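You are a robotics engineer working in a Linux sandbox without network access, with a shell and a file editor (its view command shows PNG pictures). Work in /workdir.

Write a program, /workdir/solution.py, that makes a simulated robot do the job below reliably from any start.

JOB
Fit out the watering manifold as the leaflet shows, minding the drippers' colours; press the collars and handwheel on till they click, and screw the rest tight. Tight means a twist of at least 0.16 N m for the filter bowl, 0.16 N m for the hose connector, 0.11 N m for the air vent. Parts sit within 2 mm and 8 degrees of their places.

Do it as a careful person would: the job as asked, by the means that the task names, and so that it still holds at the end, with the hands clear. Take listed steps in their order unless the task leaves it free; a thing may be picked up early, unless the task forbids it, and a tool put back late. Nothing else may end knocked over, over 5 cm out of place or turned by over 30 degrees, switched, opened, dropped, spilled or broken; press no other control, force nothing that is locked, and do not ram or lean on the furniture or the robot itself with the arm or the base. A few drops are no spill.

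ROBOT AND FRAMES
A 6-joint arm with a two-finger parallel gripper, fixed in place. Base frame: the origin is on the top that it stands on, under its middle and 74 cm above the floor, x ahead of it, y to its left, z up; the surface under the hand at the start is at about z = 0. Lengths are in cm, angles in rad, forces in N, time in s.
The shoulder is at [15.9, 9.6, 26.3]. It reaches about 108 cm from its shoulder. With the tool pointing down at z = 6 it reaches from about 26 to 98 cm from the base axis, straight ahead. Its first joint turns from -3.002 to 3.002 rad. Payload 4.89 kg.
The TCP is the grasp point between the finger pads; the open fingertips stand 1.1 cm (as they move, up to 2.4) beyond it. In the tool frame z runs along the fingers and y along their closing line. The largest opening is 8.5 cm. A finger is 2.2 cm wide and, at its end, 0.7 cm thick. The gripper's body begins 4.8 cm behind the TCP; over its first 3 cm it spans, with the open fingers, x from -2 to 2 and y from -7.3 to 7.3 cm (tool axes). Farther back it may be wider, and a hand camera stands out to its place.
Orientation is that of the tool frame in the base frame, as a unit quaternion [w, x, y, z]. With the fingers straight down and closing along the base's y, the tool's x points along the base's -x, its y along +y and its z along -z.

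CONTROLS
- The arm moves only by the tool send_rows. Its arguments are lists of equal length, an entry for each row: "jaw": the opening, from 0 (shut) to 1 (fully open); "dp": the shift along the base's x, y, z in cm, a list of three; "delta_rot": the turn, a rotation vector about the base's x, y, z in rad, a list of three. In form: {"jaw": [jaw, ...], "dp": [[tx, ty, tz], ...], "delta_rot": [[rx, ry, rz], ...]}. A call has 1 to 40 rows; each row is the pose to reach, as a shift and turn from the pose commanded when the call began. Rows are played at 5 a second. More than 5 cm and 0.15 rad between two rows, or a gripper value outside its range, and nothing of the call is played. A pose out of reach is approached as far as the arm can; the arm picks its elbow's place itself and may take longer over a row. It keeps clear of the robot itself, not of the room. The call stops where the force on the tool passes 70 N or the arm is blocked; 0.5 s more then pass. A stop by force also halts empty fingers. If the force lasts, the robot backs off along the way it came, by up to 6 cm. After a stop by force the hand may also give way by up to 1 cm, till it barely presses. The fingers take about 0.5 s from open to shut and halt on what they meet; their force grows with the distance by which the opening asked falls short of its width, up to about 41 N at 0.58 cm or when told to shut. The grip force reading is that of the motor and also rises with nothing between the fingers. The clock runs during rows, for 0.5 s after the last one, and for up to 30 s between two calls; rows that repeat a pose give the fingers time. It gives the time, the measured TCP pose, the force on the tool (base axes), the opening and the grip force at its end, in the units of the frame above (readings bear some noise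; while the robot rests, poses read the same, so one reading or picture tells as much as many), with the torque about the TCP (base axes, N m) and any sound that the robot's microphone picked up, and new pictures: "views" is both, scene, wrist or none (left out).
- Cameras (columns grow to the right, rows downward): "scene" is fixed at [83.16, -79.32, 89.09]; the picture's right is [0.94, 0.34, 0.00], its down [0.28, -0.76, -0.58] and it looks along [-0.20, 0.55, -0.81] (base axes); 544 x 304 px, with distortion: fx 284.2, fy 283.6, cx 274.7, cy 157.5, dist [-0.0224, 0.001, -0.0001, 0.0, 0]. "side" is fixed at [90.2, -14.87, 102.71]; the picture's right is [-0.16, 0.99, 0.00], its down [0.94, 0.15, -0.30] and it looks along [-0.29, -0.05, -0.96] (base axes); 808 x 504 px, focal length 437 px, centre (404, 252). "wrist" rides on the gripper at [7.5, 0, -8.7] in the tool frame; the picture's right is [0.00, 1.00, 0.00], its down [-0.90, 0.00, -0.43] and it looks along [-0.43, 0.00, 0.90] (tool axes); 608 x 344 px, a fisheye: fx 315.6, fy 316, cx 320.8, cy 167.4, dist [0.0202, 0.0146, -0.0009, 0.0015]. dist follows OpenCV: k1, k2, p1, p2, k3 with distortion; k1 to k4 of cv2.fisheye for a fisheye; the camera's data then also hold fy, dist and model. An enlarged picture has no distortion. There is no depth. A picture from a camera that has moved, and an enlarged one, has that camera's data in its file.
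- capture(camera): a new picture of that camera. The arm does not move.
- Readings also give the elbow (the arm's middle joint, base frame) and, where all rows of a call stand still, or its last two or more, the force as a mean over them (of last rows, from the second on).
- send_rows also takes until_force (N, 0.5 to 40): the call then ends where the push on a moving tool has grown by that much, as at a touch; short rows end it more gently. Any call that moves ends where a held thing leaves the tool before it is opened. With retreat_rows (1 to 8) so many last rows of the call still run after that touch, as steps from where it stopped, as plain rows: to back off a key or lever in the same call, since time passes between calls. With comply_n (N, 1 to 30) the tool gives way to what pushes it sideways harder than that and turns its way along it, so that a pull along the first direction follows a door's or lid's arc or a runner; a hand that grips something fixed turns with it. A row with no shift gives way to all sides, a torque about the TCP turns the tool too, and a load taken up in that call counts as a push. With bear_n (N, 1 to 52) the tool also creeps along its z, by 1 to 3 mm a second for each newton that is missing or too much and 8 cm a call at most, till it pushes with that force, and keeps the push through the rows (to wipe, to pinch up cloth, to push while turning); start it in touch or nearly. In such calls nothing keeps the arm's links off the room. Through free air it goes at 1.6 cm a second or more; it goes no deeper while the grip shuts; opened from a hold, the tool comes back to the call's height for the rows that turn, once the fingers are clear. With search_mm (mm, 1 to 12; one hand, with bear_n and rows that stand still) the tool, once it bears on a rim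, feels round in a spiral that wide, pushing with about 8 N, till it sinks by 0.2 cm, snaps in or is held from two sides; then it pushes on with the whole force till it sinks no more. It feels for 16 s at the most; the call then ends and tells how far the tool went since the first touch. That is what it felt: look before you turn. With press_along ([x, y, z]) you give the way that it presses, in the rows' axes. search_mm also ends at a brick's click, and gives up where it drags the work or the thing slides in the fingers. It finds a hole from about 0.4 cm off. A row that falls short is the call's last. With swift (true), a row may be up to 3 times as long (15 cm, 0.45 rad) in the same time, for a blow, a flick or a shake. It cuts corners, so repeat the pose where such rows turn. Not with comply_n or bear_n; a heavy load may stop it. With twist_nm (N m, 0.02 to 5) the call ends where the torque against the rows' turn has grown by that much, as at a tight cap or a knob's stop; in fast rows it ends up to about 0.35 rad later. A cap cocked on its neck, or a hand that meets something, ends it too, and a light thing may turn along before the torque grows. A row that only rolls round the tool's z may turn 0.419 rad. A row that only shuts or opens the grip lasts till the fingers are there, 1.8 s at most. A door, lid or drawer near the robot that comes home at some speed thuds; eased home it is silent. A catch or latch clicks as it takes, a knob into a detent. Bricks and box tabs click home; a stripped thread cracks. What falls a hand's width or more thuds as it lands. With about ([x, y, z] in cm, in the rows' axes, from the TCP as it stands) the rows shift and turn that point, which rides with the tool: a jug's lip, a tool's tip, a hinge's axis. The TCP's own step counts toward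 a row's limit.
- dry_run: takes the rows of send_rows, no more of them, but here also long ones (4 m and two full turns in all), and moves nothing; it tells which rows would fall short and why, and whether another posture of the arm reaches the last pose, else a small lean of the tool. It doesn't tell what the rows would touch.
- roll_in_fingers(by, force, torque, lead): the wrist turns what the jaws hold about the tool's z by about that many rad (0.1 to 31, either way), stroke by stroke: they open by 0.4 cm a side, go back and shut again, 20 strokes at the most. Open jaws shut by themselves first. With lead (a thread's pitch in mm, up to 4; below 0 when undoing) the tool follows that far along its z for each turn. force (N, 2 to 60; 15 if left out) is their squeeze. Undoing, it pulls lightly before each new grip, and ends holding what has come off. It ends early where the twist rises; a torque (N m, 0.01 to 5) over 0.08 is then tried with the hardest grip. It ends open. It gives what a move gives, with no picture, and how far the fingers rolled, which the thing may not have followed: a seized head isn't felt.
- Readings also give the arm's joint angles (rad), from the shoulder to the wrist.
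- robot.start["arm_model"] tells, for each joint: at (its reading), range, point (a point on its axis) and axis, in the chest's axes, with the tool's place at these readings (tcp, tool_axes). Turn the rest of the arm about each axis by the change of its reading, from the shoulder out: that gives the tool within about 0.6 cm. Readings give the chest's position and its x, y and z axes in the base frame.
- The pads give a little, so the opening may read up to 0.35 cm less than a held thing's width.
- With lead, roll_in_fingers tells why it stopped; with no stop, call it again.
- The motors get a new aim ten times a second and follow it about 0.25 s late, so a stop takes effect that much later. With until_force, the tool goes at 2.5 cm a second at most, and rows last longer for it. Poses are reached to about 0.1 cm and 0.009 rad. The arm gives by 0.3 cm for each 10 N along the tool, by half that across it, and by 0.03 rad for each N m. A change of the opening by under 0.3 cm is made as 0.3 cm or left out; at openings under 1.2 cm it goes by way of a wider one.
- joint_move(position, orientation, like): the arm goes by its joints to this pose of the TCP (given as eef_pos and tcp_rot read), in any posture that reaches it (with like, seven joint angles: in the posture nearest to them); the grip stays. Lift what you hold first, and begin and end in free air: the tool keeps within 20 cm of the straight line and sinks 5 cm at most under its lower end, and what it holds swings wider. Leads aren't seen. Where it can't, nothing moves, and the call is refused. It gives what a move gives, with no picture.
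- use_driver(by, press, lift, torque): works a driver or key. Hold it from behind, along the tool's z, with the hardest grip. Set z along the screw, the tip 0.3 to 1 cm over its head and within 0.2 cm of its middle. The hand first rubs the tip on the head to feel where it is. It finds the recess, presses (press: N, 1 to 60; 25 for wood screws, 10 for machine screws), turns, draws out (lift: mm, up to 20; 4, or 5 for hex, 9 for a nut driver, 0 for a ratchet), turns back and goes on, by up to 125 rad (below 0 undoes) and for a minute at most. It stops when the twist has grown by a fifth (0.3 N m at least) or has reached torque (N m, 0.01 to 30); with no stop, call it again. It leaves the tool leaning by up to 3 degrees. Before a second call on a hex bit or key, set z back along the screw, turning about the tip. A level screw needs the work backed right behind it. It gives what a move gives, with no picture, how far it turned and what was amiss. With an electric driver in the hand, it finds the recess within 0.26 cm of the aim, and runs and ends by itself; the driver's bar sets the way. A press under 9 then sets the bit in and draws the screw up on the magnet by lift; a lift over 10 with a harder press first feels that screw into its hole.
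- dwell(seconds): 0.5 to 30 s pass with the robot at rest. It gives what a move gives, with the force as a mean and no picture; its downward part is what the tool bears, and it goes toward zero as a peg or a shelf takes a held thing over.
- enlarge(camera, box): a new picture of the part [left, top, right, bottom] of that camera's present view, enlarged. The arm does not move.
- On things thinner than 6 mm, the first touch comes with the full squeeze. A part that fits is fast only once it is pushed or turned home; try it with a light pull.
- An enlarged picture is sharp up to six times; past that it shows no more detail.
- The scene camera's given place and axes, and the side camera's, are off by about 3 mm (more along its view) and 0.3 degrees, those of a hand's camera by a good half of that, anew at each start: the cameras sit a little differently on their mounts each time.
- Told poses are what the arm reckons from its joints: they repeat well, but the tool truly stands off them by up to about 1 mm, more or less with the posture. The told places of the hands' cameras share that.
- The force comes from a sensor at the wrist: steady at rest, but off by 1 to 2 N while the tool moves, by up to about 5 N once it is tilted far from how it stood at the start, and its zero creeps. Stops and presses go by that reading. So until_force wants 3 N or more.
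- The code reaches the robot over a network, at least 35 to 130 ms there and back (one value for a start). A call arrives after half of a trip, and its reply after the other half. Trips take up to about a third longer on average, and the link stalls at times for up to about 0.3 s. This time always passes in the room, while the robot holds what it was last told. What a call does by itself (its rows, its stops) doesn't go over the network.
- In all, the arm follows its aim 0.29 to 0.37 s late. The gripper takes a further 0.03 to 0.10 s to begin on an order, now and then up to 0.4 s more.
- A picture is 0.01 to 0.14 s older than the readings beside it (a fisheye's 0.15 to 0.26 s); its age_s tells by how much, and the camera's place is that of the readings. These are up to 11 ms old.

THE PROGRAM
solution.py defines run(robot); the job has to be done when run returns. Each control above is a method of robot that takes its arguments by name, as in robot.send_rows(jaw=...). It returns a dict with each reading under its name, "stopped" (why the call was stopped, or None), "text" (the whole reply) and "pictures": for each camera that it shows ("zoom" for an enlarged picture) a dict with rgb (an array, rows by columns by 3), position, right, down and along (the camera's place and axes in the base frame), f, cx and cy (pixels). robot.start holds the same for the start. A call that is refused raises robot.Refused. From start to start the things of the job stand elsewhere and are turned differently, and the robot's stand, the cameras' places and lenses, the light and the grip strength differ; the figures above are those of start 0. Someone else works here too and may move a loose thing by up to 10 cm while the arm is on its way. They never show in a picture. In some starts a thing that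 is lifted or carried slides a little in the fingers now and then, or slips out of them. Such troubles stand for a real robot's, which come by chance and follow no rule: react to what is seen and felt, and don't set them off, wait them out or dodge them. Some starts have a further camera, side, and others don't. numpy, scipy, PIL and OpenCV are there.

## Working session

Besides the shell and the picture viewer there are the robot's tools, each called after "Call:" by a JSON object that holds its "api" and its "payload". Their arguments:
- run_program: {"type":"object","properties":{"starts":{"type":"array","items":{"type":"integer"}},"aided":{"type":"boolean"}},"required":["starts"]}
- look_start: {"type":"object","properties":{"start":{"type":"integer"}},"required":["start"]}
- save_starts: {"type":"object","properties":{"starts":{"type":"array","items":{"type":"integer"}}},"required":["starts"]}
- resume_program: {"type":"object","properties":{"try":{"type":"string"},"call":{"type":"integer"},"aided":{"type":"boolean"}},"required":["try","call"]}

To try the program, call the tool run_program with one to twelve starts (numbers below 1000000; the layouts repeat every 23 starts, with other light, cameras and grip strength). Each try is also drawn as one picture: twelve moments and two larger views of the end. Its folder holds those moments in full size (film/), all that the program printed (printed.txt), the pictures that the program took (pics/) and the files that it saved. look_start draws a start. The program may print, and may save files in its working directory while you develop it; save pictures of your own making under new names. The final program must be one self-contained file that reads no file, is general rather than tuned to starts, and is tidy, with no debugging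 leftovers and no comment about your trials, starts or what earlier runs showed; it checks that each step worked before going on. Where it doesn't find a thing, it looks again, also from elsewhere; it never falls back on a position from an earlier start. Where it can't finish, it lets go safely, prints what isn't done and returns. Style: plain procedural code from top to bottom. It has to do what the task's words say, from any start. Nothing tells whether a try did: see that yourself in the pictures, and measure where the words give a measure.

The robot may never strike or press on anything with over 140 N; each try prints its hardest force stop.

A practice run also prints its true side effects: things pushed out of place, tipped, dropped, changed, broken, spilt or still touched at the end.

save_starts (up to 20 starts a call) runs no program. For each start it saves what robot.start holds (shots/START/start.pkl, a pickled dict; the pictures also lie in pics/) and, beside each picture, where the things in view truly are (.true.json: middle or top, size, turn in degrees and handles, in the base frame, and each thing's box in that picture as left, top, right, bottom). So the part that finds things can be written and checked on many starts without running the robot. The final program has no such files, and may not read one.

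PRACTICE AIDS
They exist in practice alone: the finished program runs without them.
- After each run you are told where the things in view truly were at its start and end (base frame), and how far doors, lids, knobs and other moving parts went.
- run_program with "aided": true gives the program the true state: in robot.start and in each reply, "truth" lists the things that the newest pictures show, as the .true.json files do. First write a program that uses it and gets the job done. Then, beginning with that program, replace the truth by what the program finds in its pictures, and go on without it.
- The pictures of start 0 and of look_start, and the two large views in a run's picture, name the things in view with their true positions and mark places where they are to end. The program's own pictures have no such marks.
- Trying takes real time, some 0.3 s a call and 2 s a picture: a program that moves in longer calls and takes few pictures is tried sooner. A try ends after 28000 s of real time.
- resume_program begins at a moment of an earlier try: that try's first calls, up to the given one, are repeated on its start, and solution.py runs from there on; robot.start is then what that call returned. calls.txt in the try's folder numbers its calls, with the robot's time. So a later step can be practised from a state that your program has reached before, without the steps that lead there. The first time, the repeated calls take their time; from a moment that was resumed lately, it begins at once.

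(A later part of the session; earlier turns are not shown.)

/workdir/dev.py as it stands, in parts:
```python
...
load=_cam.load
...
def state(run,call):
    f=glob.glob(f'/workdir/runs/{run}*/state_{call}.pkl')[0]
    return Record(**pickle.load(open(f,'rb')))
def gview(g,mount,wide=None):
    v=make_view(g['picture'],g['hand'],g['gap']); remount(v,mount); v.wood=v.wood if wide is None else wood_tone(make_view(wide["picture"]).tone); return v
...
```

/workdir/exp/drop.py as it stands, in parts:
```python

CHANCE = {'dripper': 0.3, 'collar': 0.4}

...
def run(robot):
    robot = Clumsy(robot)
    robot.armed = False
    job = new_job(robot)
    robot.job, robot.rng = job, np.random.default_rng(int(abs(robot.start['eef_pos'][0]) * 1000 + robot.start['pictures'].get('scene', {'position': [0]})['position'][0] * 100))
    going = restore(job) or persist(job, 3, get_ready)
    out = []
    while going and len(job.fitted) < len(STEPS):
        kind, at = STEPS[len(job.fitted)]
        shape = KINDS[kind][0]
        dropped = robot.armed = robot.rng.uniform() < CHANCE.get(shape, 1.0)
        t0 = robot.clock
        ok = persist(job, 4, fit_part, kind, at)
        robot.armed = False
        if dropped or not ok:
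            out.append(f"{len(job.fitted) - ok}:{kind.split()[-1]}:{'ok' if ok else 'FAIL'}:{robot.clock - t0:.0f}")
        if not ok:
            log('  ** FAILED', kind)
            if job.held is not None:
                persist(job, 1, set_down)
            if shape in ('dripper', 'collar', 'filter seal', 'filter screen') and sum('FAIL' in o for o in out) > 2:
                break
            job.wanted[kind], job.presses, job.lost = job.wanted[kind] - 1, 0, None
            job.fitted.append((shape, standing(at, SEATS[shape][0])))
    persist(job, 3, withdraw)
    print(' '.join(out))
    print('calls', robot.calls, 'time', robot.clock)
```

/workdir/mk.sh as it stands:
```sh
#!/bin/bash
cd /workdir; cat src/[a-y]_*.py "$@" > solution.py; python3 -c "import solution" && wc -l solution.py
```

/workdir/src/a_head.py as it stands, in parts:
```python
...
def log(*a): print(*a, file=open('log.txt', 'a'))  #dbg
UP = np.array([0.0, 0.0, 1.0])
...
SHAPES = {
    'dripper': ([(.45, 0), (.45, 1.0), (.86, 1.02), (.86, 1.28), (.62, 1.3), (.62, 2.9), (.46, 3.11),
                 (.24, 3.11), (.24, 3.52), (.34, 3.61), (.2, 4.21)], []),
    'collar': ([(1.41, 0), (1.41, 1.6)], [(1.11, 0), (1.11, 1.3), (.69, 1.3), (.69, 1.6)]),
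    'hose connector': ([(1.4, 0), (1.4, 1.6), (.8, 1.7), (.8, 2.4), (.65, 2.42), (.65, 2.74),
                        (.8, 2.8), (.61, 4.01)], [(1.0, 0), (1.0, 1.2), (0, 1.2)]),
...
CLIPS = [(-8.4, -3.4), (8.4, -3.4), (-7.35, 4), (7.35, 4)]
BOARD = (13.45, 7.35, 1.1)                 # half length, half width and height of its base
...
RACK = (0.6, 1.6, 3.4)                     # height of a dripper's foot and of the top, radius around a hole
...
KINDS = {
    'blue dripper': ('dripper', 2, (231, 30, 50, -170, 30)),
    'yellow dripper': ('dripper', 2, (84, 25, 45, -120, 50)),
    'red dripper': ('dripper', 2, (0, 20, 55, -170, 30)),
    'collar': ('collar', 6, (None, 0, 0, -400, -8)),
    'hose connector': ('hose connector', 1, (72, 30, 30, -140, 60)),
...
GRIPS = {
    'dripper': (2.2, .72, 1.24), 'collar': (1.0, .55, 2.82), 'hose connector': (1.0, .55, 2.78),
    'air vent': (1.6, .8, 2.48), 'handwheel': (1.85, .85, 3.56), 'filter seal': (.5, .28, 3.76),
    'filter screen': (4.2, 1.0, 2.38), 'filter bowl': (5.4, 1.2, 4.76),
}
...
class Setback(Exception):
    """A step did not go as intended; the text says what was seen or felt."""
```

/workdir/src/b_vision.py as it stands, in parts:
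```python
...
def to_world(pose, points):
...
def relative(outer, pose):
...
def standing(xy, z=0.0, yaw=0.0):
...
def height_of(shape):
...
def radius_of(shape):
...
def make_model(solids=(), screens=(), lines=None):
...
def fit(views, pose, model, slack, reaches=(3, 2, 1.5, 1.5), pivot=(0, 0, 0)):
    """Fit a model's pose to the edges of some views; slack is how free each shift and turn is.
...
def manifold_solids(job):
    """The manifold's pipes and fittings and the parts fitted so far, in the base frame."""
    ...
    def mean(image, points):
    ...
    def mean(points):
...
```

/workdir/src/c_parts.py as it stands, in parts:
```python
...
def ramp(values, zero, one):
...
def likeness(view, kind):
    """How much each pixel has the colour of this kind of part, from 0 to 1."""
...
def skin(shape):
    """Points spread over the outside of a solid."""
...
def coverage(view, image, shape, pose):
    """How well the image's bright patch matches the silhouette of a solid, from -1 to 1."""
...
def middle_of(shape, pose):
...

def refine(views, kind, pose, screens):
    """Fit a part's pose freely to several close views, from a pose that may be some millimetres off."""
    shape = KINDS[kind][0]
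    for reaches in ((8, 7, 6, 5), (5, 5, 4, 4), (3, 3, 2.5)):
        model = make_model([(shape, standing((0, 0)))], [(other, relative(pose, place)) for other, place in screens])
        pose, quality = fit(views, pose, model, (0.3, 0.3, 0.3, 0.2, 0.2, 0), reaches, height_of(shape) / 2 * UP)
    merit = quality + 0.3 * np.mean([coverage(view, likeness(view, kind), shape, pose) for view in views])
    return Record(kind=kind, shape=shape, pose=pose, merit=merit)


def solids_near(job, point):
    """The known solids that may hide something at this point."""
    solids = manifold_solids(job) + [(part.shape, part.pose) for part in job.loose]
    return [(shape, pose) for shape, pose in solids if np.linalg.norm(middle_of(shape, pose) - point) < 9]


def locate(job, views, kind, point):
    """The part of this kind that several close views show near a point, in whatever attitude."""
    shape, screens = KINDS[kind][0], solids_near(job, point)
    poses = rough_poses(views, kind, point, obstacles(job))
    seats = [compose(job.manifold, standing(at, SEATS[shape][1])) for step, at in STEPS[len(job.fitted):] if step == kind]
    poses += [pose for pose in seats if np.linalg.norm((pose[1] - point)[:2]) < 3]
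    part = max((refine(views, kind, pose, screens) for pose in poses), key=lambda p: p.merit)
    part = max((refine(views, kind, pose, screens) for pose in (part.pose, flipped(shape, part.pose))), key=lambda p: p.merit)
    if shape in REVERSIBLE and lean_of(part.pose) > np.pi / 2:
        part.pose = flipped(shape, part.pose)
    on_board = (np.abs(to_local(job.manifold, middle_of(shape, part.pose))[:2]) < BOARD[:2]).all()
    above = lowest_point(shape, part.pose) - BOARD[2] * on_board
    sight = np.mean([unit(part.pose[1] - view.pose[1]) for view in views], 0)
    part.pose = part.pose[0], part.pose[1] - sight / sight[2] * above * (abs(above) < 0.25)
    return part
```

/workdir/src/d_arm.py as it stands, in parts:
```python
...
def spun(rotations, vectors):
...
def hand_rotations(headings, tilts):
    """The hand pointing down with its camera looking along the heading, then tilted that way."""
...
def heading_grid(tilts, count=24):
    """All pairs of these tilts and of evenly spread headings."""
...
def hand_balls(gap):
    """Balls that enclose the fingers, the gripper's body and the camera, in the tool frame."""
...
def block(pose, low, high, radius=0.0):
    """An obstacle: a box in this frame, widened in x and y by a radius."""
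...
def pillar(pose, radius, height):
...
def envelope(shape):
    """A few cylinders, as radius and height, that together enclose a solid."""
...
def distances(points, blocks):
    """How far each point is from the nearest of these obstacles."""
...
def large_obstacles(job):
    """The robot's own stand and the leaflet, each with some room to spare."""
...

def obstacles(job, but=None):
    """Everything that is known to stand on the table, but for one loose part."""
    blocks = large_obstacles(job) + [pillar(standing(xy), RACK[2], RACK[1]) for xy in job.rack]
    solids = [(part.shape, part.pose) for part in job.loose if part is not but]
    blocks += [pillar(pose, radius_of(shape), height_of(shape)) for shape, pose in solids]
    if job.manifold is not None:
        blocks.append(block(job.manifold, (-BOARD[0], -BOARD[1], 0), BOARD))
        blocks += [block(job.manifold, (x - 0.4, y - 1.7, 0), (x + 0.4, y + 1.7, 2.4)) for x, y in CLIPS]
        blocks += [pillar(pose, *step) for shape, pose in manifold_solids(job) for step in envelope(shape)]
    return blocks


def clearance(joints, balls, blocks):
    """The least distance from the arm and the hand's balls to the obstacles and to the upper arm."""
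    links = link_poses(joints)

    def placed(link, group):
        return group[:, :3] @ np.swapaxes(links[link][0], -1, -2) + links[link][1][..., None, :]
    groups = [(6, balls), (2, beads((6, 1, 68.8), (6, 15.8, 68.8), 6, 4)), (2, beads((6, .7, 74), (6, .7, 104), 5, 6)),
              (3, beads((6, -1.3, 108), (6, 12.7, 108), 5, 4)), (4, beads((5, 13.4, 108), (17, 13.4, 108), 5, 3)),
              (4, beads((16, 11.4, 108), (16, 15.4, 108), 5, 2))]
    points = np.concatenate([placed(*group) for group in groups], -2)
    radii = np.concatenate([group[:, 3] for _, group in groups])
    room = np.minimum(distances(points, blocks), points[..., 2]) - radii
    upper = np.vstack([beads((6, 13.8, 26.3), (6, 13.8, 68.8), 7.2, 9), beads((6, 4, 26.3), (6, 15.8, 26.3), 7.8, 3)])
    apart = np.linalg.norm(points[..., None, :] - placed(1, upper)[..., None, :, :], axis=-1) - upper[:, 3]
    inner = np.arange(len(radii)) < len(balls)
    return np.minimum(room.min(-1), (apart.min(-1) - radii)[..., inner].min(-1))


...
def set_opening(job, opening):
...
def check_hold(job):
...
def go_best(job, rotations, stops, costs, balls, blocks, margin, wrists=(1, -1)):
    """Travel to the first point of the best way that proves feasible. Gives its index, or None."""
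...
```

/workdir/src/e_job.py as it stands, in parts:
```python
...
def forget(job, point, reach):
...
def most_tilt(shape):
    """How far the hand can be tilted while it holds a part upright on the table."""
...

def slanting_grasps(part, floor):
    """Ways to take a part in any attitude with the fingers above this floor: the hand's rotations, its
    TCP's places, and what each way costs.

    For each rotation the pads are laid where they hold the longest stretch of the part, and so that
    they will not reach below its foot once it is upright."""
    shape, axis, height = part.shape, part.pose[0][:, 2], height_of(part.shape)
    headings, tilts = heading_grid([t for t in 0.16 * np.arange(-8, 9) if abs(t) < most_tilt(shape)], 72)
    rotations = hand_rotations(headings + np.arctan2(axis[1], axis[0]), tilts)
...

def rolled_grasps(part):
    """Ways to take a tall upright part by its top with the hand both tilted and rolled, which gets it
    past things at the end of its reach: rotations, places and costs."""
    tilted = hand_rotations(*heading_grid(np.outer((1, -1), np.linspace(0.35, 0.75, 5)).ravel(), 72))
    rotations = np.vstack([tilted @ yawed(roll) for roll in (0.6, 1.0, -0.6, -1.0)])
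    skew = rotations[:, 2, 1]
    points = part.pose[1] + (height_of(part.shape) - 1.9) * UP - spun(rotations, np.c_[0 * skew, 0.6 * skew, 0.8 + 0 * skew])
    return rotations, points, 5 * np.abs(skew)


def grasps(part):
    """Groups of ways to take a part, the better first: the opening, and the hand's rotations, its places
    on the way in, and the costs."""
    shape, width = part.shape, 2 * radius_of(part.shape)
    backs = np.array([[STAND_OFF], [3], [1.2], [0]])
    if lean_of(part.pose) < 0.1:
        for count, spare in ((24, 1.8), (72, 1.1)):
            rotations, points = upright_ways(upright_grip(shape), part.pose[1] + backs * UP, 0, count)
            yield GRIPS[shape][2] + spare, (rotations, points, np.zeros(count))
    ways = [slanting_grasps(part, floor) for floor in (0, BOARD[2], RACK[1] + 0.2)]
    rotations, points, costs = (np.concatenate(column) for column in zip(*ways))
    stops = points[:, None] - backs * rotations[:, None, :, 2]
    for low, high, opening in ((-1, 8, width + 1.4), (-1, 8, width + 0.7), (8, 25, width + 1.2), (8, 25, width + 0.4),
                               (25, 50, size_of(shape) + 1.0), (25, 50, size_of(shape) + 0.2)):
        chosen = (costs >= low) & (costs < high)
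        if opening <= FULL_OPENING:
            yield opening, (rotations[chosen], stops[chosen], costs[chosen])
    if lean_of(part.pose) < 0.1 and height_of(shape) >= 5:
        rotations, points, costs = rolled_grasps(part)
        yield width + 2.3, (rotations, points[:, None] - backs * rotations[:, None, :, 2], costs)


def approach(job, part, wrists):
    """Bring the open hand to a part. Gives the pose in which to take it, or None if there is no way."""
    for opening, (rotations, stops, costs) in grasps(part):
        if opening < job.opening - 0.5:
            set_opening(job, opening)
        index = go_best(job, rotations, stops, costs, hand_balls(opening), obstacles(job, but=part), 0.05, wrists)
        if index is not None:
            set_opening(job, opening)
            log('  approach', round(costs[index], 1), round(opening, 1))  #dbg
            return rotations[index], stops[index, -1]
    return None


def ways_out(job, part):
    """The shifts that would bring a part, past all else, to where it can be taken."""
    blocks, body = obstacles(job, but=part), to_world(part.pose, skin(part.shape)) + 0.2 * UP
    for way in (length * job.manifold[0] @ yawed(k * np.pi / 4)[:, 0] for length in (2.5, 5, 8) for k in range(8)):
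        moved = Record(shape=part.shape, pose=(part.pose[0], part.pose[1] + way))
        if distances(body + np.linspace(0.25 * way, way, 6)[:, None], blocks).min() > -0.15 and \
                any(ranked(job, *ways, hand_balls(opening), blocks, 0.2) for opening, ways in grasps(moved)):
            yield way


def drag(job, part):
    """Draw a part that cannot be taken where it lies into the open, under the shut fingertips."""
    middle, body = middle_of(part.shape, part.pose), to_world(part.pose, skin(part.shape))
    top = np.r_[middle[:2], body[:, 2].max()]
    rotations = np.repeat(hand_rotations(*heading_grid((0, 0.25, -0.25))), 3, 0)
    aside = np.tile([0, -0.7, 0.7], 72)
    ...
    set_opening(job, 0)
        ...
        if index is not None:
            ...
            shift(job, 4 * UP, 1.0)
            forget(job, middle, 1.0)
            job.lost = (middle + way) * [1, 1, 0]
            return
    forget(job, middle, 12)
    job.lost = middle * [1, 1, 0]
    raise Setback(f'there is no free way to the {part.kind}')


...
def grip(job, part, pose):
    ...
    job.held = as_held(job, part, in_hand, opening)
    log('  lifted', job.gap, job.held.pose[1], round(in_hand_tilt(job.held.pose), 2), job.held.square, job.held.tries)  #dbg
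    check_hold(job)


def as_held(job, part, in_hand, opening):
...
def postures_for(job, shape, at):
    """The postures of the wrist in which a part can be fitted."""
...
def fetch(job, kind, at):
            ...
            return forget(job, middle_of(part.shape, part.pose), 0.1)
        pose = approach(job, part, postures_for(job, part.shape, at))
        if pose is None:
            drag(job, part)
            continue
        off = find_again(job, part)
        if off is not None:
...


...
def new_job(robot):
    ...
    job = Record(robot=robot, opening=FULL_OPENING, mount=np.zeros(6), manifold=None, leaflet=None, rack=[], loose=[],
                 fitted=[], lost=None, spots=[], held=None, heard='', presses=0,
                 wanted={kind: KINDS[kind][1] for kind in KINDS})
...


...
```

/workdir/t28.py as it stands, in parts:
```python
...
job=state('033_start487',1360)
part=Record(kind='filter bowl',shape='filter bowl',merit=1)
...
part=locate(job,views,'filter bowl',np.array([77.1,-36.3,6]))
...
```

```bash
cd /workdir && python3 - <<'P'
s=open('src/d_arm.py').read()
old=s[s.index("def obstacles(job, but=None):"):s.index("def clearance(")]
new='''def manifold_obstacles(job):
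    """The manifold with its base, its clips and what has been fitted to it."""
    blocks = [block(job.manifold, (-BOARD[0], -BOARD[1], 0), BOARD)]
    blocks += [block(job.manifold, (x - 0.4, y - 1.7, 0), (x + 0.4, y + 1.7, 2.4)) for x, y in CLIPS]
    return blocks + [pillar(pose, *step) for shape, pose in manifold_solids(job) for step in envelope(shape)]


def obstacles(job, but=None):
    """Everything that is known to stand on the table, but for one loose part."""
    blocks = large_obstacles(job) + [pillar(standing(xy), RACK[2], RACK[1]) for xy in job.rack]
    blocks += [pillar(part.pose, radius_of(part.shape), height_of(part.shape)) for part in job.loose if part is not but]
    return blocks if job.manifold is None else blocks + manifold_obstacles(job)


'''
s=s.replace(old,new)
open('src/d_arm.py','w').write(s)

s=open('src/c_parts.py').read()
old=s[s.index("def refine(views"):s.index("def solids_near(")]
new='''def refine(job, views, kind, pose, screens):
    """Fit a part's pose freely to several close views, from a pose that may be some millimetres off.
    A pose that sinks into the manifold loses merit."""
    shape = KINDS[kind][0]
    for reaches in ((8, 7, 6, 5), (5, 5, 4, 4), (3, 3, 2.5)):
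        model = make_model([(shape, standing((0, 0)))], [(other, relative(pose, place)) for other, place in screens])
        pose, quality = fit(views, pose, model, (0.3, 0.3, 0.3, 0.2, 0.2, 0), reaches, height_of(shape) / 2 * UP)
    colour = np.mean([coverage(view, likeness(view, kind), shape, pose) for view in views])
    sunk = -distances(to_world(pose, skin(shape)), manifold_obstacles(job)).min()
    return Record(kind=kind, shape=shape, pose=pose, merit=quality + 0.3 * colour - 0.3 * ramp(sunk, 0.35, 0.9))


'''
s=s.replace(old,new).replace("refine(views, kind, pose, screens) for","refine(job, views, kind, pose, screens) for")
open('src/c_parts.py','w').write(s)

s=open('src/e_job.py').read()
old=s[s.index("def slanting_grasps("):s.index("def rolled_grasps(")]
new='''def slanting_grasps(part):
    """Ways to take a part in any attitude: the hand's rotations, its TCP's places, and what each way costs.

    For each rotation the pads are laid where they hold the longest stretch of the part, and so that
    they will not reach below its foot once it is upright. For tight places there are further ways, with
    the fingertips less deep or nearer to one end."""
    shape, axis, height = part.shape, part.pose[0][:, 2], height_of(part.shape)
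    headings, tilts = heading_grid([t for t in 0.16 * np.arange(-8, 9) if abs(t) < most_tilt(shape)], 72)
    rotations = hand_rotations(headings + np.arctan2(axis[1], axis[0]), tilts)
    ax, ay, az = (axis @ rotations).T[..., None]
    crooked, slant = np.abs(ay) > 0.2, np.arccos(np.clip(-az, -1, 1))
    rightable = ~crooked & (slant < most_tilt(shape) - 0.03)
    level, aside, depth = (a.ravel() for a in np.meshgrid(np.linspace(0.1, 0.9, 9) * height, np.linspace(-0.75, 0.75, 7),
                                                          (0.2, 0.3, 0.4, 0.55, 0.8, 1.2)))
    lowest = part.pose[1][2] + level * axis[2] - 1.1 * np.abs(np.sin(tilts))[:, None] \\
        - aside * rotations[:, 2, :1] + depth * rotations[:, 2, 2:]
    deepest = level - aside * ax - 1.1 * np.abs(ax) + depth * az
    zs, profile = np.linspace(0, height, 29), np.array(SHAPES[shape][0])
    radii = np.interp(zs, profile[:, 1] + 1e-6 * np.arange(len(profile)), profile[:, 0])
    along = zs - level[:, None]
    beside, beyond = np.abs(aside[:, None] + along * ax[..., None]) - 1.1, along * az[..., None] - depth[:, None]
    widest = np.sqrt(np.maximum(radii ** 2 - np.maximum(beside, 0) ** 2 - np.maximum(beyond, 0) ** 2, 0).max(-1))
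    on_pad = np.maximum(beside, beyond) < -0.14
    hold = np.where(crooked, 1.2 * on_pad.mean(-1), (on_pad & (radii > widest[..., None] - 0.1)).sum(-1) * zs[1])
    merits = (np.minimum(hold, 1.2) + 0.1 * widest - 0.15 * np.abs(aside) - 0.1 * np.abs(depth - 0.6)
              - 0.06 * np.abs(level - np.where(crooked, height / 2, GRIPS[shape][0])))
    merits[(hold < 0.3) | (rightable & (deepest < 0.2 + 0.7 * (shape == 'dripper')))] = -np.inf
    stretches = [level > 0] + [crooked | (np.abs(level / height - share) < 0.15) for share in (0.2, 0.5, 0.8)]
    floors = (0, BOARD[2], RACK[1] + 0.2, max(middle_of(shape, part.pose)[2] - 0.8, 0))
    choices = [np.where(stretch & (lowest > floor + 0.2), merits, -np.inf) for stretch in stretches for floor in floors]
    k, best = np.unique([(n, row.argmax()) for choice in choices for n, row in enumerate(choice) if row.max() > -np.inf], axis=0).T
    across = ay[k, 0] * (height / 2 - level[best])
    points = part.pose[1] + level[best, None] * axis - spun(rotations[k], np.c_[aside[best], -across, 2.35 - depth[best]])
    costs = 3 * np.maximum(slant[k, 0], np.abs(tilts[k])) + 6 * np.abs(ay[k, 0]) + 2 * (1.4 - merits[k, best]) + 8 * ~rightable[k, 0]
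    return rotations[k], points, np.where(crooked[k, 0], 40 + 3 * np.abs(tilts[k]) - 5 * merits[k, best], costs)


'''
s=s.replace(old,new)
s=s.replace("""    ways = [slanting_grasps(part, floor) for floor in (0, BOARD[2], RACK[1] + 0.2)]
    rotations, points, costs = (np.concatenate(column) for column in zip(*ways))
""","""    rotations, points, costs = slanting_grasps(part)
""")
old=s[s.index("def approach(job"):s.index("def ways_out(")]
new='''def approach(job, part, wrists, margin):
    """Bring the open hand to a part, but not by a way that has failed before. Gives the pose in which
    to take it, or None if there is no way."""
    for opening, (rotations, stops, costs) in grasps(part):
        for rotation, point in job.failed:
            alike = np.einsum('nij,ij->n', rotations, rotation) > 2.9
            costs = np.where(alike & (np.linalg.norm(stops[:, -1] - point, axis=1) < 1.2), np.inf, costs)
        if opening < job.opening - 0.5:
            set_opening(job, opening)
        index = go_best(job, rotations, stops, costs, hand_balls(opening), obstacles(job, but=part), margin, wrists)
        if index is not None:
            set_opening(job, opening)
            log('  approach', round(costs[index], 1), round(opening, 1), margin)  #dbg
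            return rotations[index], stops[index, -1]
    return None


'''
s=s.replace(old,new)
s=s.replace("""        pose = approach(job, part, postures_for(job, part.shape, at))
        if pose is None:
            drag(job, part)
            continue
""","""        wrists = postures_for(job, part.shape, at)
        pose = approach(job, part, wrists, 0.05) or approach(job, part, wrists, -0.15)
        if pose is None and drag(job, part):
            continue
        pose = pose or approach(job, part, wrists, -0.45)
        if pose is None:
            forget(job, middle_of(part.shape, part.pose), 12)
            job.lost = part.pose[1] * [1, 1, 0]
            raise Setback(f'there is no free way to the {kind}')
""")
s=s.replace("""            job.lost = (middle + way) * [1, 1, 0]
            return
    forget(job, middle, 12)
    job.lost = middle * [1, 1, 0]
    raise Setback(f'there is no free way to the {part.kind}')
""","""            job.lost = (middle + way) * [1, 1, 0]
            return True
    return False
""")
s=s.replace('''into the open, under the shut fingertips."""''','''into the open, under the shut fingertips.
    Tells whether there was a way to."""''')
s=s.replace("""        job.lost = middle * [1, 1, 0]
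        raise Setback(f'the fingers have met""","""        job.lost = middle * [1, 1, 0]
        job.failed.append(pose)
        raise Setback(f'the fingers have met""")
s=s.replace("fitted=[], lost=None, spots=[],","fitted=[], lost=None, spots=[], failed=[],")
open('src/e_job.py','w').write(s)
P
python3 t22.py; python3 t28.py
```

```text
466/0 blue dripper lean 1.13 [-9.5  8.4  1.3] tier 0 n=14 cost 3.2 open 3.1 tilt 0.64 inhand 0.49 foot [ 0.48 -0.17  3.9 ] 0.6s
466/1 collar lean 1.57 [-2.9  0.9  2.5] tier 2 n=400 cost 12.4 open 4.0 tilt 0.16 inhand -1.41 foot [-0.95  0.    1.95] 1.4s
466/2 hose connector lean 1.90 [-19.3   8.7   1.2] tier 0 n=18 cost 4.1 open 4.2 tilt 0.96 inhand 0.94 foot [1.22 0.   2.76] 0.3s
466/4 handwheel lean 1.08 [ 6.2 -0.1  2.7] tier 3 n=14 cost 12.2 open 4.0 tilt 0.00 inhand 1.08 foot [ 1.54 -0.1   2.63] 1.0s
466/5 filter seal lean 0.52 [-4.8  4.6  4.1] tier 0 n=174 cost 3.8 open 5.2 tilt 0.32 inhand -0.17 foot [-0.84  0.07  2.59] 0.7s
466/6 filter screen lean 1.57 [ 1.1 -1.   2.3] tier 4 n=4 cost 33.9 open 6.6 tilt 0.16 inhand -0.16 foot [-0.  -2.5  1.8] 2.7s
466/8 collar lean 3.14 [-1.9  1.4  1.9] tier 2 n=10 cost 17.4 open 4.0 tilt 0.16 inhand -2.98 foot [0.57 0.   1.04] 3.1s
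466/9 yellow dripper lean 1.70 [-17.2   5.7   0.8] tier 2 n=343 cost 13.4 open 2.9 tilt 0.16 inhand 1.54 foot [2.77 0.   2.24] 0.8s
466/10 collar lean 1.57 [-13.   26.3   1.4] tier 0 n=10 cost 4.0 open 4.2 tilt 0.64 inhand -0.93 foot [-1.14 -0.07  2.62] 0.5s
466/11 red dripper lean 1.70 [8.6 0.3 1.8] NONE 1.9s
467/0 blue dripper lean 1.69 [-4.5  0.5  1.9] tier 3 n=53 cost 15.2 open 2.1 tilt 0.00 inhand -1.69 foot [-1.25 -0.    1.65] 1.0s
467/1 collar lean 1.58 [-17.2  -2.4   1.4] tier 2 n=881 cost 12.0 open 4.0 tilt 0.32 inhand 1.26 foot [0.61 0.   2.35] 1.9s
467/2 hose connector lean 1.89 [-19.9  -2.8   1.2] tier 0 n=6 cost 4.3 open 4.2 tilt 0.96 inhand 0.93 foot [ 1.11 -0.    2.74] 0.4s
467/6 filter screen lean 1.57 [6.1 0.2 2.3] NONE 3.3s
467/8 collar lean 1.57 [-22.6 -15.6   1.4] tier 0 n=25 cost 3.7 open 4.2 tilt 0.64 inhand 0.93 foot [ 1.16 -0.    2.66] 0.4s
467/9 yellow dripper lean 1.69 [-22.8   3.3   0.8] tier 0 n=36 cost 4.7 open 3.1 tilt 0.80 inhand 0.89 foot [ 1.21 -0.    3.65] 0.3s
467/10 collar lean 0.03 [20.3 -9.8  0.8] tier 0 n=23 cost 0.0 open 4.6 tilt 0.00 inhand 0.00 foot [0.   0.   2.81] 0.0s
467/11 red dripper lean 1.70 [-6.9 -0.4  1.8] tier 4 n=60 cost 33.6 open 5.3 tilt 0.00 inhand -2.20 foot [-0.36  2.06  1.54] 1.9s
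469/0 blue dripper lean 1.69 [-9.5  0.7  1.9] tier 2 n=6 cost 15.3 open 2.9 tilt 0.32 inhand -1.37 foot [-1.63 -0.36  2.37] 0.8s
469/1 collar lean 1.57 [-16.6  10.    1.4] tier 2 n=177 cost 11.9 open 4.0 tilt 0.32 inhand 1.25 foot [0.46 0.   1.95] 0.8s
469/2 hose connector lean 1.90 [3.4 8.7 1.2] tier 3 n=4 cost 14.6 open 3.2 tilt 0.16 inhand -1.74 foot [-0.28 -0.33  2.01] 0.7s
469/4 handwheel lean 3.14 [ 9.3 -9.9  1.3] tier 2 n=709 cost 15.7 open 4.8 tilt 0.96 inhand 2.18 foot [ 0.74 -0.    0.94] 2.5s
469/5 filter seal lean 0.52 [10.  -7.6  2.2] tier 0 n=12 cost 4.5 open 5.2 tilt 0.00 inhand 0.49 foot [1.08 0.07 2.58] 0.5s
469/6 filter screen lean 1.57 [ 2.8 -0.1  2.3] tier 4 n=70 cost 33.4 open 6.6 tilt 0.00 inhand -1.57 foot [-0.43 -2.46  1.8 ] 2.7s
469/8 collar lean 0.00 [  5.1 -11.1   0.8] tier 0 n=23 cost 0.0 open 4.6 tilt 0.00 inhand -0.00 foot [0.   0.   2.81] 0.0s
469/9 yellow dripper lean 1.70 [-6.4 -1.   1.8] tier 4 n=4 cost 33.6 open 5.3 tilt 0.00 inhand -2.56 foot [-0.18 -2.08  1.53] 1.7s
469/10 collar lean 1.57 [-16.6  10.    1.4] tier 2 n=181 cost 11.9 open 4.0 tilt 0.32 inhand -1.25 foot [-0.46 -0.    1.95] 0.9s
469/11 red dripper lean 1.69 [-19.9 -10.    0.8] tier 0 n=35 cost 5.1 open 3.1 tilt 0.80 inhand -0.89 foot [-1.22 -0.    3.73] 0.3s
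bowl filter bowl lean 0.00 [35.   8.9  3.9] tier 6 n=6 cost 2.9 open 7.5 tilt 0.75 inhand -0.47 foot [-2.15  3.01  5.08] 0.6s
(array([[ 0.246, -0.752,  0.612],
       [-0.308, -0.659, -0.686],
       [ 0.919, -0.02 , -0.394]]), array([5.168, 3.505, 8.153])) 0.6706516681320016
0 6.58 176 []
1 5.88 176 []
2 6.38 558 [(np.float64(1.66), array([-0.761, -0.619,  0.473])), (np.float64(1.66), array([-0.761, -0.619,  0.473]))]
3 5.58 558 [(np.float64(1.54), array([0.741, 0.619, 1.611])), (np.float64(1.23), array([-0.761, -0.619,  0.473]))]
```

```bash
cd /workdir && python3 - <<'P'
s=open('src/e_job.py').read()
s=s.replace("""        job.failed.append(pose)
        raise Setback(f'the fingers have met""","""        raise Setback(f'the fingers have met""")
s=s.replace("""    forget(job, middle, 1.0)
    if reply['stopped'] and np.linalg""","""    forget(job, middle, 1.0)
    job.failed.append(pose)
    if reply['stopped'] and np.linalg""")
s=s.replace("""job.held.square, job.held.tries)  #dbg
    check_hold(job)
""","""job.held.square, job.held.tries)  #dbg
    check_hold(job)
    job.failed.pop()
""")
open('src/e_job.py','w').write(s)
s=open('exp/drop.py').read()
s=s.replace("CHANCE = ","say = print\ndef print(*a): pass\nCHANCE = ").replace("    print(' '.join(out))\n    print('calls'","    say(' '.join(out))\n    say('calls'")
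open('exp/drop.py','w').write(s)
s=open('dev.py').read()
s=s.replace("return Record(**pickle.load(open(f,'rb')))\ndef gview","return Record(**{'failed':[],**pickle.load(open(f,'rb'))})\ndef gview")
open('dev.py','w').write(s)
P
./mk.sh exp/drop.py
```

```text
1976 solution.py
```

Call:
{"api": "run_program", "payload": {"starts": [491,484,498,501,502,504]}}

```text
start 491: the program crashed; ended at 0 s after 0 calls; force stops 0; side effects: none; picture: runs/035_start491/film.png
truly, at the start (base frame, cm): watering manifold middle [34.0, 8.6, 3.4], turned -62.0 degrees; blue dripper middle [15.2, 35.1, 2.7], turned -34.0 degrees; yellow dripper middle [11.8, 37.4, 2.7], turned -34.0 degrees; red dripper middle [8.3, 39.7, 2.7], turned -34.0 degrees; red dripper middle [10.7, 43.4, 2.7], turned -34.0 degrees; blue dripper middle [17.7, 38.7, 2.7], turned -34.0 degrees; yellow dripper middle [14.2, 41.1, 2.7], turned -34.0 degrees; filter seal middle [45.8, -11.1, 0.4], turned -21.0 degrees; filter screen middle [59.0, 4.2, 2.5], turned -36.0 degrees; locking collar middle [-4.8, 25.5, 0.8], turned -74.0 degrees; locking collar middle [3.7, 21.0, 0.8], turned -35.0 degrees; locking collar middle [13.0, 15.5, 0.8], turned -6.0 degrees; locking collar middle [3.4, 35.0, 0.8], turned -31.0 degrees; locking collar middle [18.4, 22.2, 0.8], turned -53.0 degrees; locking collar middle [27.1, 31.5, 0.8], turned -45.0 degrees; filter bowl middle [62.9, 9.4, 3.9], turned -57.0 degrees
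truly, at the end (base frame, cm): watering manifold middle [34.0, 8.6, 3.4], turned -62.0 degrees; blue dripper middle [15.2, 35.1, 2.7], turned -34.0 degrees; yellow dripper middle [11.8, 37.4, 2.7], turned -34.0 degrees; red dripper middle [8.3, 39.7, 2.7], turned -34.0 degrees; red dripper middle [10.7, 43.4, 2.7], turned -34.0 degrees; blue dripper middle [17.7, 38.7, 2.7], turned -34.0 degrees; yellow dripper middle [14.2, 41.1, 2.7], turned -34.0 degrees; filter seal middle [45.8, -11.1, 0.4], turned -21.0 degrees; filter screen middle [59.0, 4.2, 2.5], turned -36.0 degrees; locking collar middle [-4.8, 25.5, 0.8], turned -74.0 degrees; locking collar middle [3.7, 21.0, 0.8], turned -35.0 degrees; locking collar middle [13.0, 15.5, 0.8], turned -6.0 degrees; locking collar middle [3.4, 35.0, 0.8], turned -31.0 degrees; locking collar middle [18.4, 22.2, 0.8], turned -53.0 degrees; locking collar middle [27.1, 31.5, 0.8], turned -45.0 degrees; filter bowl middle [62.9, 9.4, 3.9], turned -57.0 degrees
Traceback (most recent call last):
  File "solution.py", line 1955, in run
    going = restore(job) or persist(job, 3, get_ready)
                            ~~~~~~~^^^^^^^^^^^^^^^^^^^
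  File "solution.py", line 1869, in persist
    checkpoint(job, (step.__name__,) + arguments[:1])  #dbg
    ~~~~~~~~~~^^^^^^^^^^^^^^^^^^^^^^^^^^^^^^^^^^^^^^^
  File "solution.py", line 1910, in checkpoint
    log('==', len(job.fitted), tag, 'call', job.robot.calls, 't', job.robot.clock)  #dbg
    ~~~^^^^^^^^^^^^^^^^^^^^^^^^^^^^^^^^^^^^^^^^^^^^^^^^^^^^^^^^^^^^^^^^^^^^^^^^^^^
  File "solution.py", line 13, in log
    def log(*a): print(*a, file=open('log.txt', 'a'))  #dbg
                 ~~~~~^^^^^^^^^^^^^^^^^^^^^^^^^^^^^^^
TypeError: print() got an unexpected keyword argument 'file'

start 484: the program crashed; ended at 0 s after 0 calls; force stops 0; side effects: none; picture: runs/035_start484/film.png
truly, at the start (base frame, cm): watering manifold middle [31.9, 1.1, 3.4], turned -63.0 degrees; blue dripper middle [17.1, 36.4, 2.7], turned -54.0 degrees; yellow dripper middle [14.6, 39.8, 2.7], turned -54.0 degrees; red dripper middle [12.1, 43.2, 2.7], turned -54.0 degrees; red dripper middle [15.7, 45.8, 2.7], turned -54.0 degrees; blue dripper middle [20.6, 39.0, 2.7], turned -54.0 degrees; yellow dripper middle [18.2, 42.4, 2.7], turned -54.0 degrees; filter seal middle [46.6, -12.8, 0.4], turned -30.0 degrees; filter screen middle [55.0, -11.9, 2.5], turned -19.0 degrees; locking collar middle [-0.6, 21.5, 0.8], turned -63.0 degrees; locking collar middle [4.5, 28.4, 0.8], turned -56.0 degrees; locking collar middle [22.6, 22.2, 0.8], turned -22.0 degrees; locking collar middle [4.4, 38.4, 0.8], turned -63.0 degrees; locking collar middle [13.4, 20.1, 0.8], turned -17.0 degrees; locking collar middle [11.7, 32.3, 0.8], turned -58.0 degrees; filter bowl middle [65.4, 3.3, 3.9], turned -35.0 degrees
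truly, at the end (base frame, cm): watering manifold middle [31.9, 1.1, 3.4], turned -63.0 degrees; blue dripper middle [17.1, 36.4, 2.7], turned -54.0 degrees; yellow dripper middle [14.6, 39.8, 2.7], turned -54.0 degrees; red dripper middle [12.1, 43.2, 2.7], turned -54.0 degrees; red dripper middle [15.7, 45.8, 2.7], turned -54.0 degrees; blue dripper middle [20.6, 39.0, 2.7], turned -54.0 degrees; yellow dripper middle [18.2, 42.4, 2.7], turned -54.0 degrees; filter seal middle [46.6, -12.8, 0.4], turned -30.0 degrees; filter screen middle [55.0, -11.9, 2.5], turned -19.0 degrees; locking collar middle [-0.6, 21.5, 0.8], turned -63.0 degrees; locking collar middle [4.5, 28.4, 0.8], turned -56.0 degrees; locking collar middle [22.6, 22.2, 0.8], turned -22.0 degrees; locking collar middle [4.4, 38.4, 0.8], turned -63.0 degrees; locking collar middle [13.4, 20.1, 0.8], turned -17.0 degrees; locking collar middle [11.7, 32.3, 0.8], turned -58.0 degrees; filter bowl middle [65.4, 3.3, 3.9], turned -35.0 degrees
Traceback (most recent call last):
  File "solution.py", line 1955, in run
    going = restore(job) or persist(job, 3, get_ready)
                            ~~~~~~~^^^^^^^^^^^^^^^^^^^
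  File "solution.py", line 1869, in persist
    checkpoint(job, (step.__name__,) + arguments[:1])  #dbg
    ~~~~~~~~~~^^^^^^^^^^^^^^^^^^^^^^^^^^^^^^^^^^^^^^^
  File "solution.py", line 1910, in checkpoint
    log('==', len(job.fitted), tag, 'call', job.robot.calls, 't', job.robot.clock)  #dbg
    ~~~^^^^^^^^^^^^^^^^^^^^^^^^^^^^^^^^^^^^^^^^^^^^^^^^^^^^^^^^^^^^^^^^^^^^^^^^^^^
  File "solution.py", line 13, in log
    def log(*a): print(*a, file=open('log.txt', 'a'))  #dbg
                 ~~~~~^^^^^^^^^^^^^^^^^^^^^^^^^^^^^^^
TypeError: print() got an unexpected keyword argument 'file'

start 498: the program crashed; ended at 0 s after 0 calls; force stops 0; side effects: none; picture: runs/035_start498/film.png
truly, at the start (base frame, cm): watering manifold middle [32.2, -2.1, 3.4], turned -90.0 degrees; blue dripper middle [37.8, 31.8, 2.7], turned -102.0 degrees; yellow dripper middle [38.6, 35.9, 2.7], turned -102.0 degrees; red dripper middle [39.5, 40.0, 2.7], turned -102.0 degrees; red dripper middle [43.8, 39.1, 2.7], turned -102.0 degrees; blue dripper middle [42.1, 30.9, 2.7], turned -102.0 degrees; yellow dripper middle [42.9, 35.0, 2.7], turned -102.0 degrees; filter seal middle [18.1, -11.5, 0.4], turned -61.0 degrees; filter screen middle [40.7, -20.4, 2.5], turned -92.0 degrees; locking collar middle [19.4, 43.3, 0.8], turned -70.0 degrees; locking collar middle [11.9, 26.7, 0.8], turned -86.0 degrees; locking collar middle [22.0, 19.9, 0.8], turned -75.0 degrees; locking collar middle [26.2, 44.1, 0.8], turned -81.0 degrees; locking collar middle [17.0, 23.6, 0.8], turned -86.0 degrees; locking collar middle [28.7, 21.1, 0.8], turned -68.0 degrees; filter bowl middle [37.8, -32.1, 3.9], turned -118.0 degrees
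truly, at the end (base frame, cm): watering manifold middle [32.2, -2.1, 3.4], turned -90.0 degrees; blue dripper middle [37.8, 31.8, 2.7], turned -102.0 degrees; yellow dripper middle [38.6, 35.9, 2.7], turned -102.0 degrees; red dripper middle [39.5, 40.0, 2.7], turned -102.0 degrees; red dripper middle [43.8, 39.1, 2.7], turned -102.0 degrees; blue dripper middle [42.1, 30.9, 2.7], turned -102.0 degrees; yellow dripper middle [42.9, 35.0, 2.7], turned -102.0 degrees; filter seal middle [18.1, -11.5, 0.4], turned -61.0 degrees; filter screen middle [40.7, -20.4, 2.5], turned -92.0 degrees; locking collar middle [19.4, 43.3, 0.8], turned -70.0 degrees; locking collar middle [11.9, 26.7, 0.8], turned -86.0 degrees; locking collar middle [22.0, 19.9, 0.8], turned -75.0 degrees; locking collar middle [26.2, 44.1, 0.8], turned -81.0 degrees; locking collar middle [17.0, 23.6, 0.8], turned -86.0 degrees; locking collar middle [28.7, 21.1, 0.8], turned -68.0 degrees; filter bowl middle [37.8, -32.1, 3.9], turned -118.0 degrees
Traceback (most recent call last):
  File "solution.py", line 1955, in run
    going = restore(job) or persist(job, 3, get_ready)
                            ~~~~~~~^^^^^^^^^^^^^^^^^^^
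  File "solution.py", line 1869, in persist
    checkpoint(job, (step.__name__,) + arguments[:1])  #dbg
    ~~~~~~~~~~^^^^^^^^^^^^^^^^^^^^^^^^^^^^^^^^^^^^^^^
  File "solution.py", line 1910, in checkpoint
    log('==', len(job.fitted), tag, 'call', job.robot.calls, 't', job.robot.clock)  #dbg
    ~~~^^^^^^^^^^^^^^^^^^^^^^^^^^^^^^^^^^^^^^^^^^^^^^^^^^^^^^^^^^^^^^^^^^^^^^^^^^^
  File "solution.py", line 13, in log
    def log(*a): print(*a, file=open('log.txt', 'a'))  #dbg
                 ~~~~~^^^^^^^^^^^^^^^^^^^^^^^^^^^^^^^
TypeError: print() got an unexpected keyword argument 'file'

start 501: the program crashed; ended at 0 s after 0 calls; force stops 0; side effects: none; picture: runs/035_start501/film.png
truly, at the start (base frame, cm): watering manifold middle [36.8, 5.1, 3.4], turned -50.0 degrees; blue dripper middle [26.1, 41.5, 2.7], turned -42.0 degrees; yellow dripper middle [22.9, 44.3, 2.7], turned -42.0 degrees; red dripper middle [19.8, 47.1, 2.7], turned -42.0 degrees; red dripper middle [22.8, 50.4, 2.7], turned -42.0 degrees; blue dripper middle [29.0, 44.7, 2.7], turned -42.0 degrees; yellow dripper middle [25.9, 47.5, 2.7], turned -42.0 degrees; filter seal middle [35.4, -17.0, 0.4], turned -44.0 degrees; filter screen middle [55.3, 2.8, 2.5], turned -58.0 degrees; locking collar middle [-5.8, 23.8, 0.8], turned -9.0 degrees; locking collar middle [19.6, 28.6, 0.8], turned -61.0 degrees; locking collar middle [11.8, 19.9, 0.8], turned -73.0 degrees; locking collar middle [1.5, 36.7, 0.8], turned -12.0 degrees; locking collar middle [3.2, 26.3, 0.8], turned -15.0 degrees; locking collar middle [20.1, 36.1, 0.8], turned -41.0 degrees; filter bowl middle [63.4, -7.4, 3.9], turned -85.0 degrees
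truly, at the end (base frame, cm): watering manifold middle [36.8, 5.1, 3.4], turned -50.0 degrees; blue dripper middle [26.1, 41.5, 2.7], turned -42.0 degrees; yellow dripper middle [22.9, 44.3, 2.7], turned -42.0 degrees; red dripper middle [19.8, 47.1, 2.7], turned -42.0 degrees; red dripper middle [22.8, 50.4, 2.7], turned -42.0 degrees; blue dripper middle [29.0, 44.7, 2.7], turned -42.0 degrees; yellow dripper middle [25.9, 47.5, 2.7], turned -42.0 degrees; filter seal middle [35.4, -17.0, 0.4], turned -44.0 degrees; filter screen middle [55.3, 2.8, 2.5], turned -58.0 degrees; locking collar middle [-5.8, 23.8, 0.8], turned -9.0 degrees; locking collar middle [19.6, 28.6, 0.8], turned -61.0 degrees; locking collar middle [11.8, 19.9, 0.8], turned -73.0 degrees; locking collar middle [1.5, 36.7, 0.8], turned -12.0 degrees; locking collar middle [3.2, 26.3, 0.8], turned -15.0 degrees; locking collar middle [20.1, 36.1, 0.8], turned -41.0 degrees; filter bowl middle [63.4, -7.4, 3.9], turned -85.0 degrees
Traceback (most recent call last):
  File "solution.py", line 1955, in run
    going = restore(job) or persist(job, 3, get_ready)
                            ~~~~~~~^^^^^^^^^^^^^^^^^^^
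  File "solution.py", line 1869, in persist
    checkpoint(job, (step.__name__,) + arguments[:1])  #dbg
    ~~~~~~~~~~^^^^^^^^^^^^^^^^^^^^^^^^^^^^^^^^^^^^^^^
  File "solution.py", line 1910, in checkpoint
    log('==', len(job.fitted), tag, 'call', job.robot.calls, 't', job.robot.clock)  #dbg
    ~~~^^^^^^^^^^^^^^^^^^^^^^^^^^^^^^^^^^^^^^^^^^^^^^^^^^^^^^^^^^^^^^^^^^^^^^^^^^^
  File "solution.py", line 13, in log
    def log(*a): print(*a, file=open('log.txt', 'a'))  #dbg
                 ~~~~~^^^^^^^^^^^^^^^^^^^^^^^^^^^^^^^
TypeError: print() got an unexpected keyword argument 'file'

start 502: the program crashed; ended at 0 s after 0 calls; force stops 0; side effects: none; picture: runs/035_start502/film.png
truly, at the start (base frame, cm): watering manifold middle [32.7, 11.1, 3.4], turned -61.0 degrees; blue dripper middle [20.6, 30.7, 2.7], turned -48.0 degrees; yellow dripper middle [17.8, 33.8, 2.7], turned -48.0 degrees; red dripper middle [15.0, 36.9, 2.7], turned -48.0 degrees; red dripper middle [18.3, 39.9, 2.7], turned -48.0 degrees; blue dripper middle [23.9, 33.7, 2.7], turned -48.0 degrees; yellow dripper middle [21.1, 36.8, 2.7], turned -48.0 degrees; filter seal middle [41.5, -11.2, 0.4], turned -59.0 degrees; filter screen middle [53.1, 2.2, 2.5], turned -71.0 degrees; locking collar middle [6.3, 41.7, 0.8], turned -57.0 degrees; locking collar middle [13.8, 25.1, 0.8], turned -40.0 degrees; locking collar middle [-3.0, 16.9, 0.8], turned -33.0 degrees; locking collar middle [14.3, 45.4, 0.8], turned -56.0 degrees; locking collar middle [3.9, 23.7, 0.8], turned -26.0 degrees; locking collar middle [8.4, 28.7, 0.8], turned -6.0 degrees; filter bowl middle [60.5, -7.6, 3.9], turned -14.0 degrees
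truly, at the end (base frame, cm): watering manifold middle [32.7, 11.1, 3.4], turned -61.0 degrees; blue dripper middle [20.6, 30.7, 2.7], turned -48.0 degrees; yellow dripper middle [17.8, 33.8, 2.7], turned -48.0 degrees; red dripper middle [15.0, 36.9, 2.7], turned -48.0 degrees; red dripper middle [18.3, 39.9, 2.7], turned -48.0 degrees; blue dripper middle [23.9, 33.7, 2.7], turned -48.0 degrees; yellow dripper middle [21.1, 36.8, 2.7], turned -48.0 degrees; filter seal middle [41.5, -11.2, 0.4], turned -59.0 degrees; filter screen middle [53.1, 2.2, 2.5], turned -71.0 degrees; locking collar middle [6.3, 41.7, 0.8], turned -57.0 degrees; locking collar middle [13.8, 25.1, 0.8], turned -40.0 degrees; locking collar middle [-3.0, 16.9, 0.8], turned -33.0 degrees; locking collar middle [14.3, 45.4, 0.8], turned -56.0 degrees; locking collar middle [3.9, 23.7, 0.8], turned -26.0 degrees; locking collar middle [8.4, 28.7, 0.8], turned -6.0 degrees; filter bowl middle [60.5, -7.6, 3.9], turned -14.0 degrees
Traceback (most recent call last):
  File "solution.py", line 1955, in run
    going = restore(job) or persist(job, 3, get_ready)
                            ~~~~~~~^^^^^^^^^^^^^^^^^^^
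  File "solution.py", line 1869, in persist
    checkpoint(job, (step.__name__,) + arguments[:1])  #dbg
    ~~~~~~~~~~^^^^^^^^^^^^^^^^^^^^^^^^^^^^^^^^^^^^^^^
  File "solution.py", line 1910, in checkpoint
    log('==', len(job.fitted), tag, 'call', job.robot.calls, 't', job.robot.clock)  #dbg
    ~~~^^^^^^^^^^^^^^^^^^^^^^^^^^^^^^^^^^^^^^^^^^^^^^^^^^^^^^^^^^^^^^^^^^^^^^^^^^^
  File "solution.py", line 13, in log
    def log(*a): print(*a, file=open('log.txt', 'a'))  #dbg
                 ~~~~~^^^^^^^^^^^^^^^^^^^^^^^^^^^^^^^
TypeError: print() got an unexpected keyword argument 'file'

start 504: the program crashed; ended at 0 s after 0 calls; force stops 0; side effects: none; picture: runs/035_start504/film.png
truly, at the start (base frame, cm): watering manifold middle [32.7, 12.3, 3.4], turned -31.0 degrees; blue dripper middle [19.4, 44.5, 2.7], turned -62.0 degrees; yellow dripper middle [17.4, 48.2, 2.7], turned -62.0 degrees; red dripper middle [15.4, 51.9, 2.7], turned -62.0 degrees; red dripper middle [19.3, 54.0, 2.7], turned -62.0 degrees; blue dripper middle [23.3, 46.6, 2.7], turned -62.0 degrees; yellow dripper middle [21.3, 50.3, 2.7], turned -62.0 degrees; filter seal middle [29.7, -9.8, 0.4], turned -50.0 degrees; filter screen middle [52.3, -5.4, 2.5], turned -42.0 degrees; locking collar middle [-6.5, 37.8, 0.8], turned -82.0 degrees; locking collar middle [-2.6, 17.3, 0.8], turned -37.0 degrees; locking collar middle [1.6, 22.3, 0.8], turned -77.0 degrees; locking collar middle [6.5, 41.3, 0.8], turned -58.0 degrees; locking collar middle [5.5, 33.5, 0.8], turned -51.0 degrees; locking collar middle [19.4, 35.0, 0.8], turned -14.0 degrees; filter bowl middle [62.8, -1.3, 3.9], turned -44.0 degrees
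truly, at the end (base frame, cm): watering manifold middle [32.7, 12.3, 3.4], turned -31.0 degrees; blue dripper middle [19.4, 44.5, 2.7], turned -62.0 degrees; yellow dripper middle [17.4, 48.2, 2.7], turned -62.0 degrees; red dripper middle [15.4, 51.9, 2.7], turned -62.0 degrees; red dripper middle [19.3, 54.0, 2.7], turned -62.0 degrees; blue dripper middle [23.3, 46.6, 2.7], turned -62.0 degrees; yellow dripper middle [21.3, 50.3, 2.7], turned -62.0 degrees; filter seal middle [29.7, -9.8, 0.4], turned -50.0 degrees; filter screen middle [52.3, -5.4, 2.5], turned -42.0 degrees; locking collar middle [-6.5, 37.8, 0.8], turned -82.0 degrees; locking collar middle [-2.6, 17.3, 0.8], turned -37.0 degrees; locking collar middle [1.6, 22.3, 0.8], turned -77.0 degrees; locking collar middle [6.5, 41.3, 0.8], turned -58.0 degrees; locking collar middle [5.5, 33.5, 0.8], turned -51.0 degrees; locking collar middle [19.4, 35.0, 0.8], turned -14.0 degrees; filter bowl middle [62.8, -1.3, 3.9], turned -44.0 degrees
Traceback (most recent call last):
  File "solution.py", line 1955, in run
    going = restore(job) or persist(job, 3, get_ready)
                            ~~~~~~~^^^^^^^^^^^^^^^^^^^
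  File "solution.py", line 1869, in persist
    checkpoint(job, (step.__name__,) + arguments[:1])  #dbg
    ~~~~~~~~~~^^^^^^^^^^^^^^^^^^^^^^^^^^^^^^^^^^^^^^^
  File "solution.py", line 1910, in checkpoint
    log('==', len(job.fitted), tag, 'call', job.robot.calls, 't', job.robot.clock)  #dbg
    ~~~^^^^^^^^^^^^^^^^^^^^^^^^^^^^^^^^^^^^^^^^^^^^^^^^^^^^^^^^^^^^^^^^^^^^^^^^^^^
  File "solution.py", line 13, in log
    def log(*a): print(*a, file=open('log.txt', 'a'))  #dbg
                 ~~~~~^^^^^^^^^^^^^^^^^^^^^^^^^^^^^^^
TypeError: print() got an unexpected keyword argument 'file'
```

```bash
cd /workdir && sed -i "s/^def print(\*a): pass/def print(*a, **k): k and say(*a, **k)/" exp/drop.py && cat > smoke.py <<'P'
import pickle,os,runpy,tempfile
class Done(BaseException): pass
class R:
    start=pickle.load(open('/workdir/shots/0/start.pkl','rb'))
    class Refused(Exception): pass
    def dry_run(self,**k): raise Done()
    send_rows=capture=dry_run
os.chdir(tempfile.mkdtemp())
try: runpy.run_path('/workdir/solution.py')['run'](R())
except Done: print('smoke ok')
P
./mk.sh exp/drop.py && python3 smoke.py && python3 -m pyflakes solution.py 2>/dev/null | head
```

```text
1976 solution.py
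smoke ok
```

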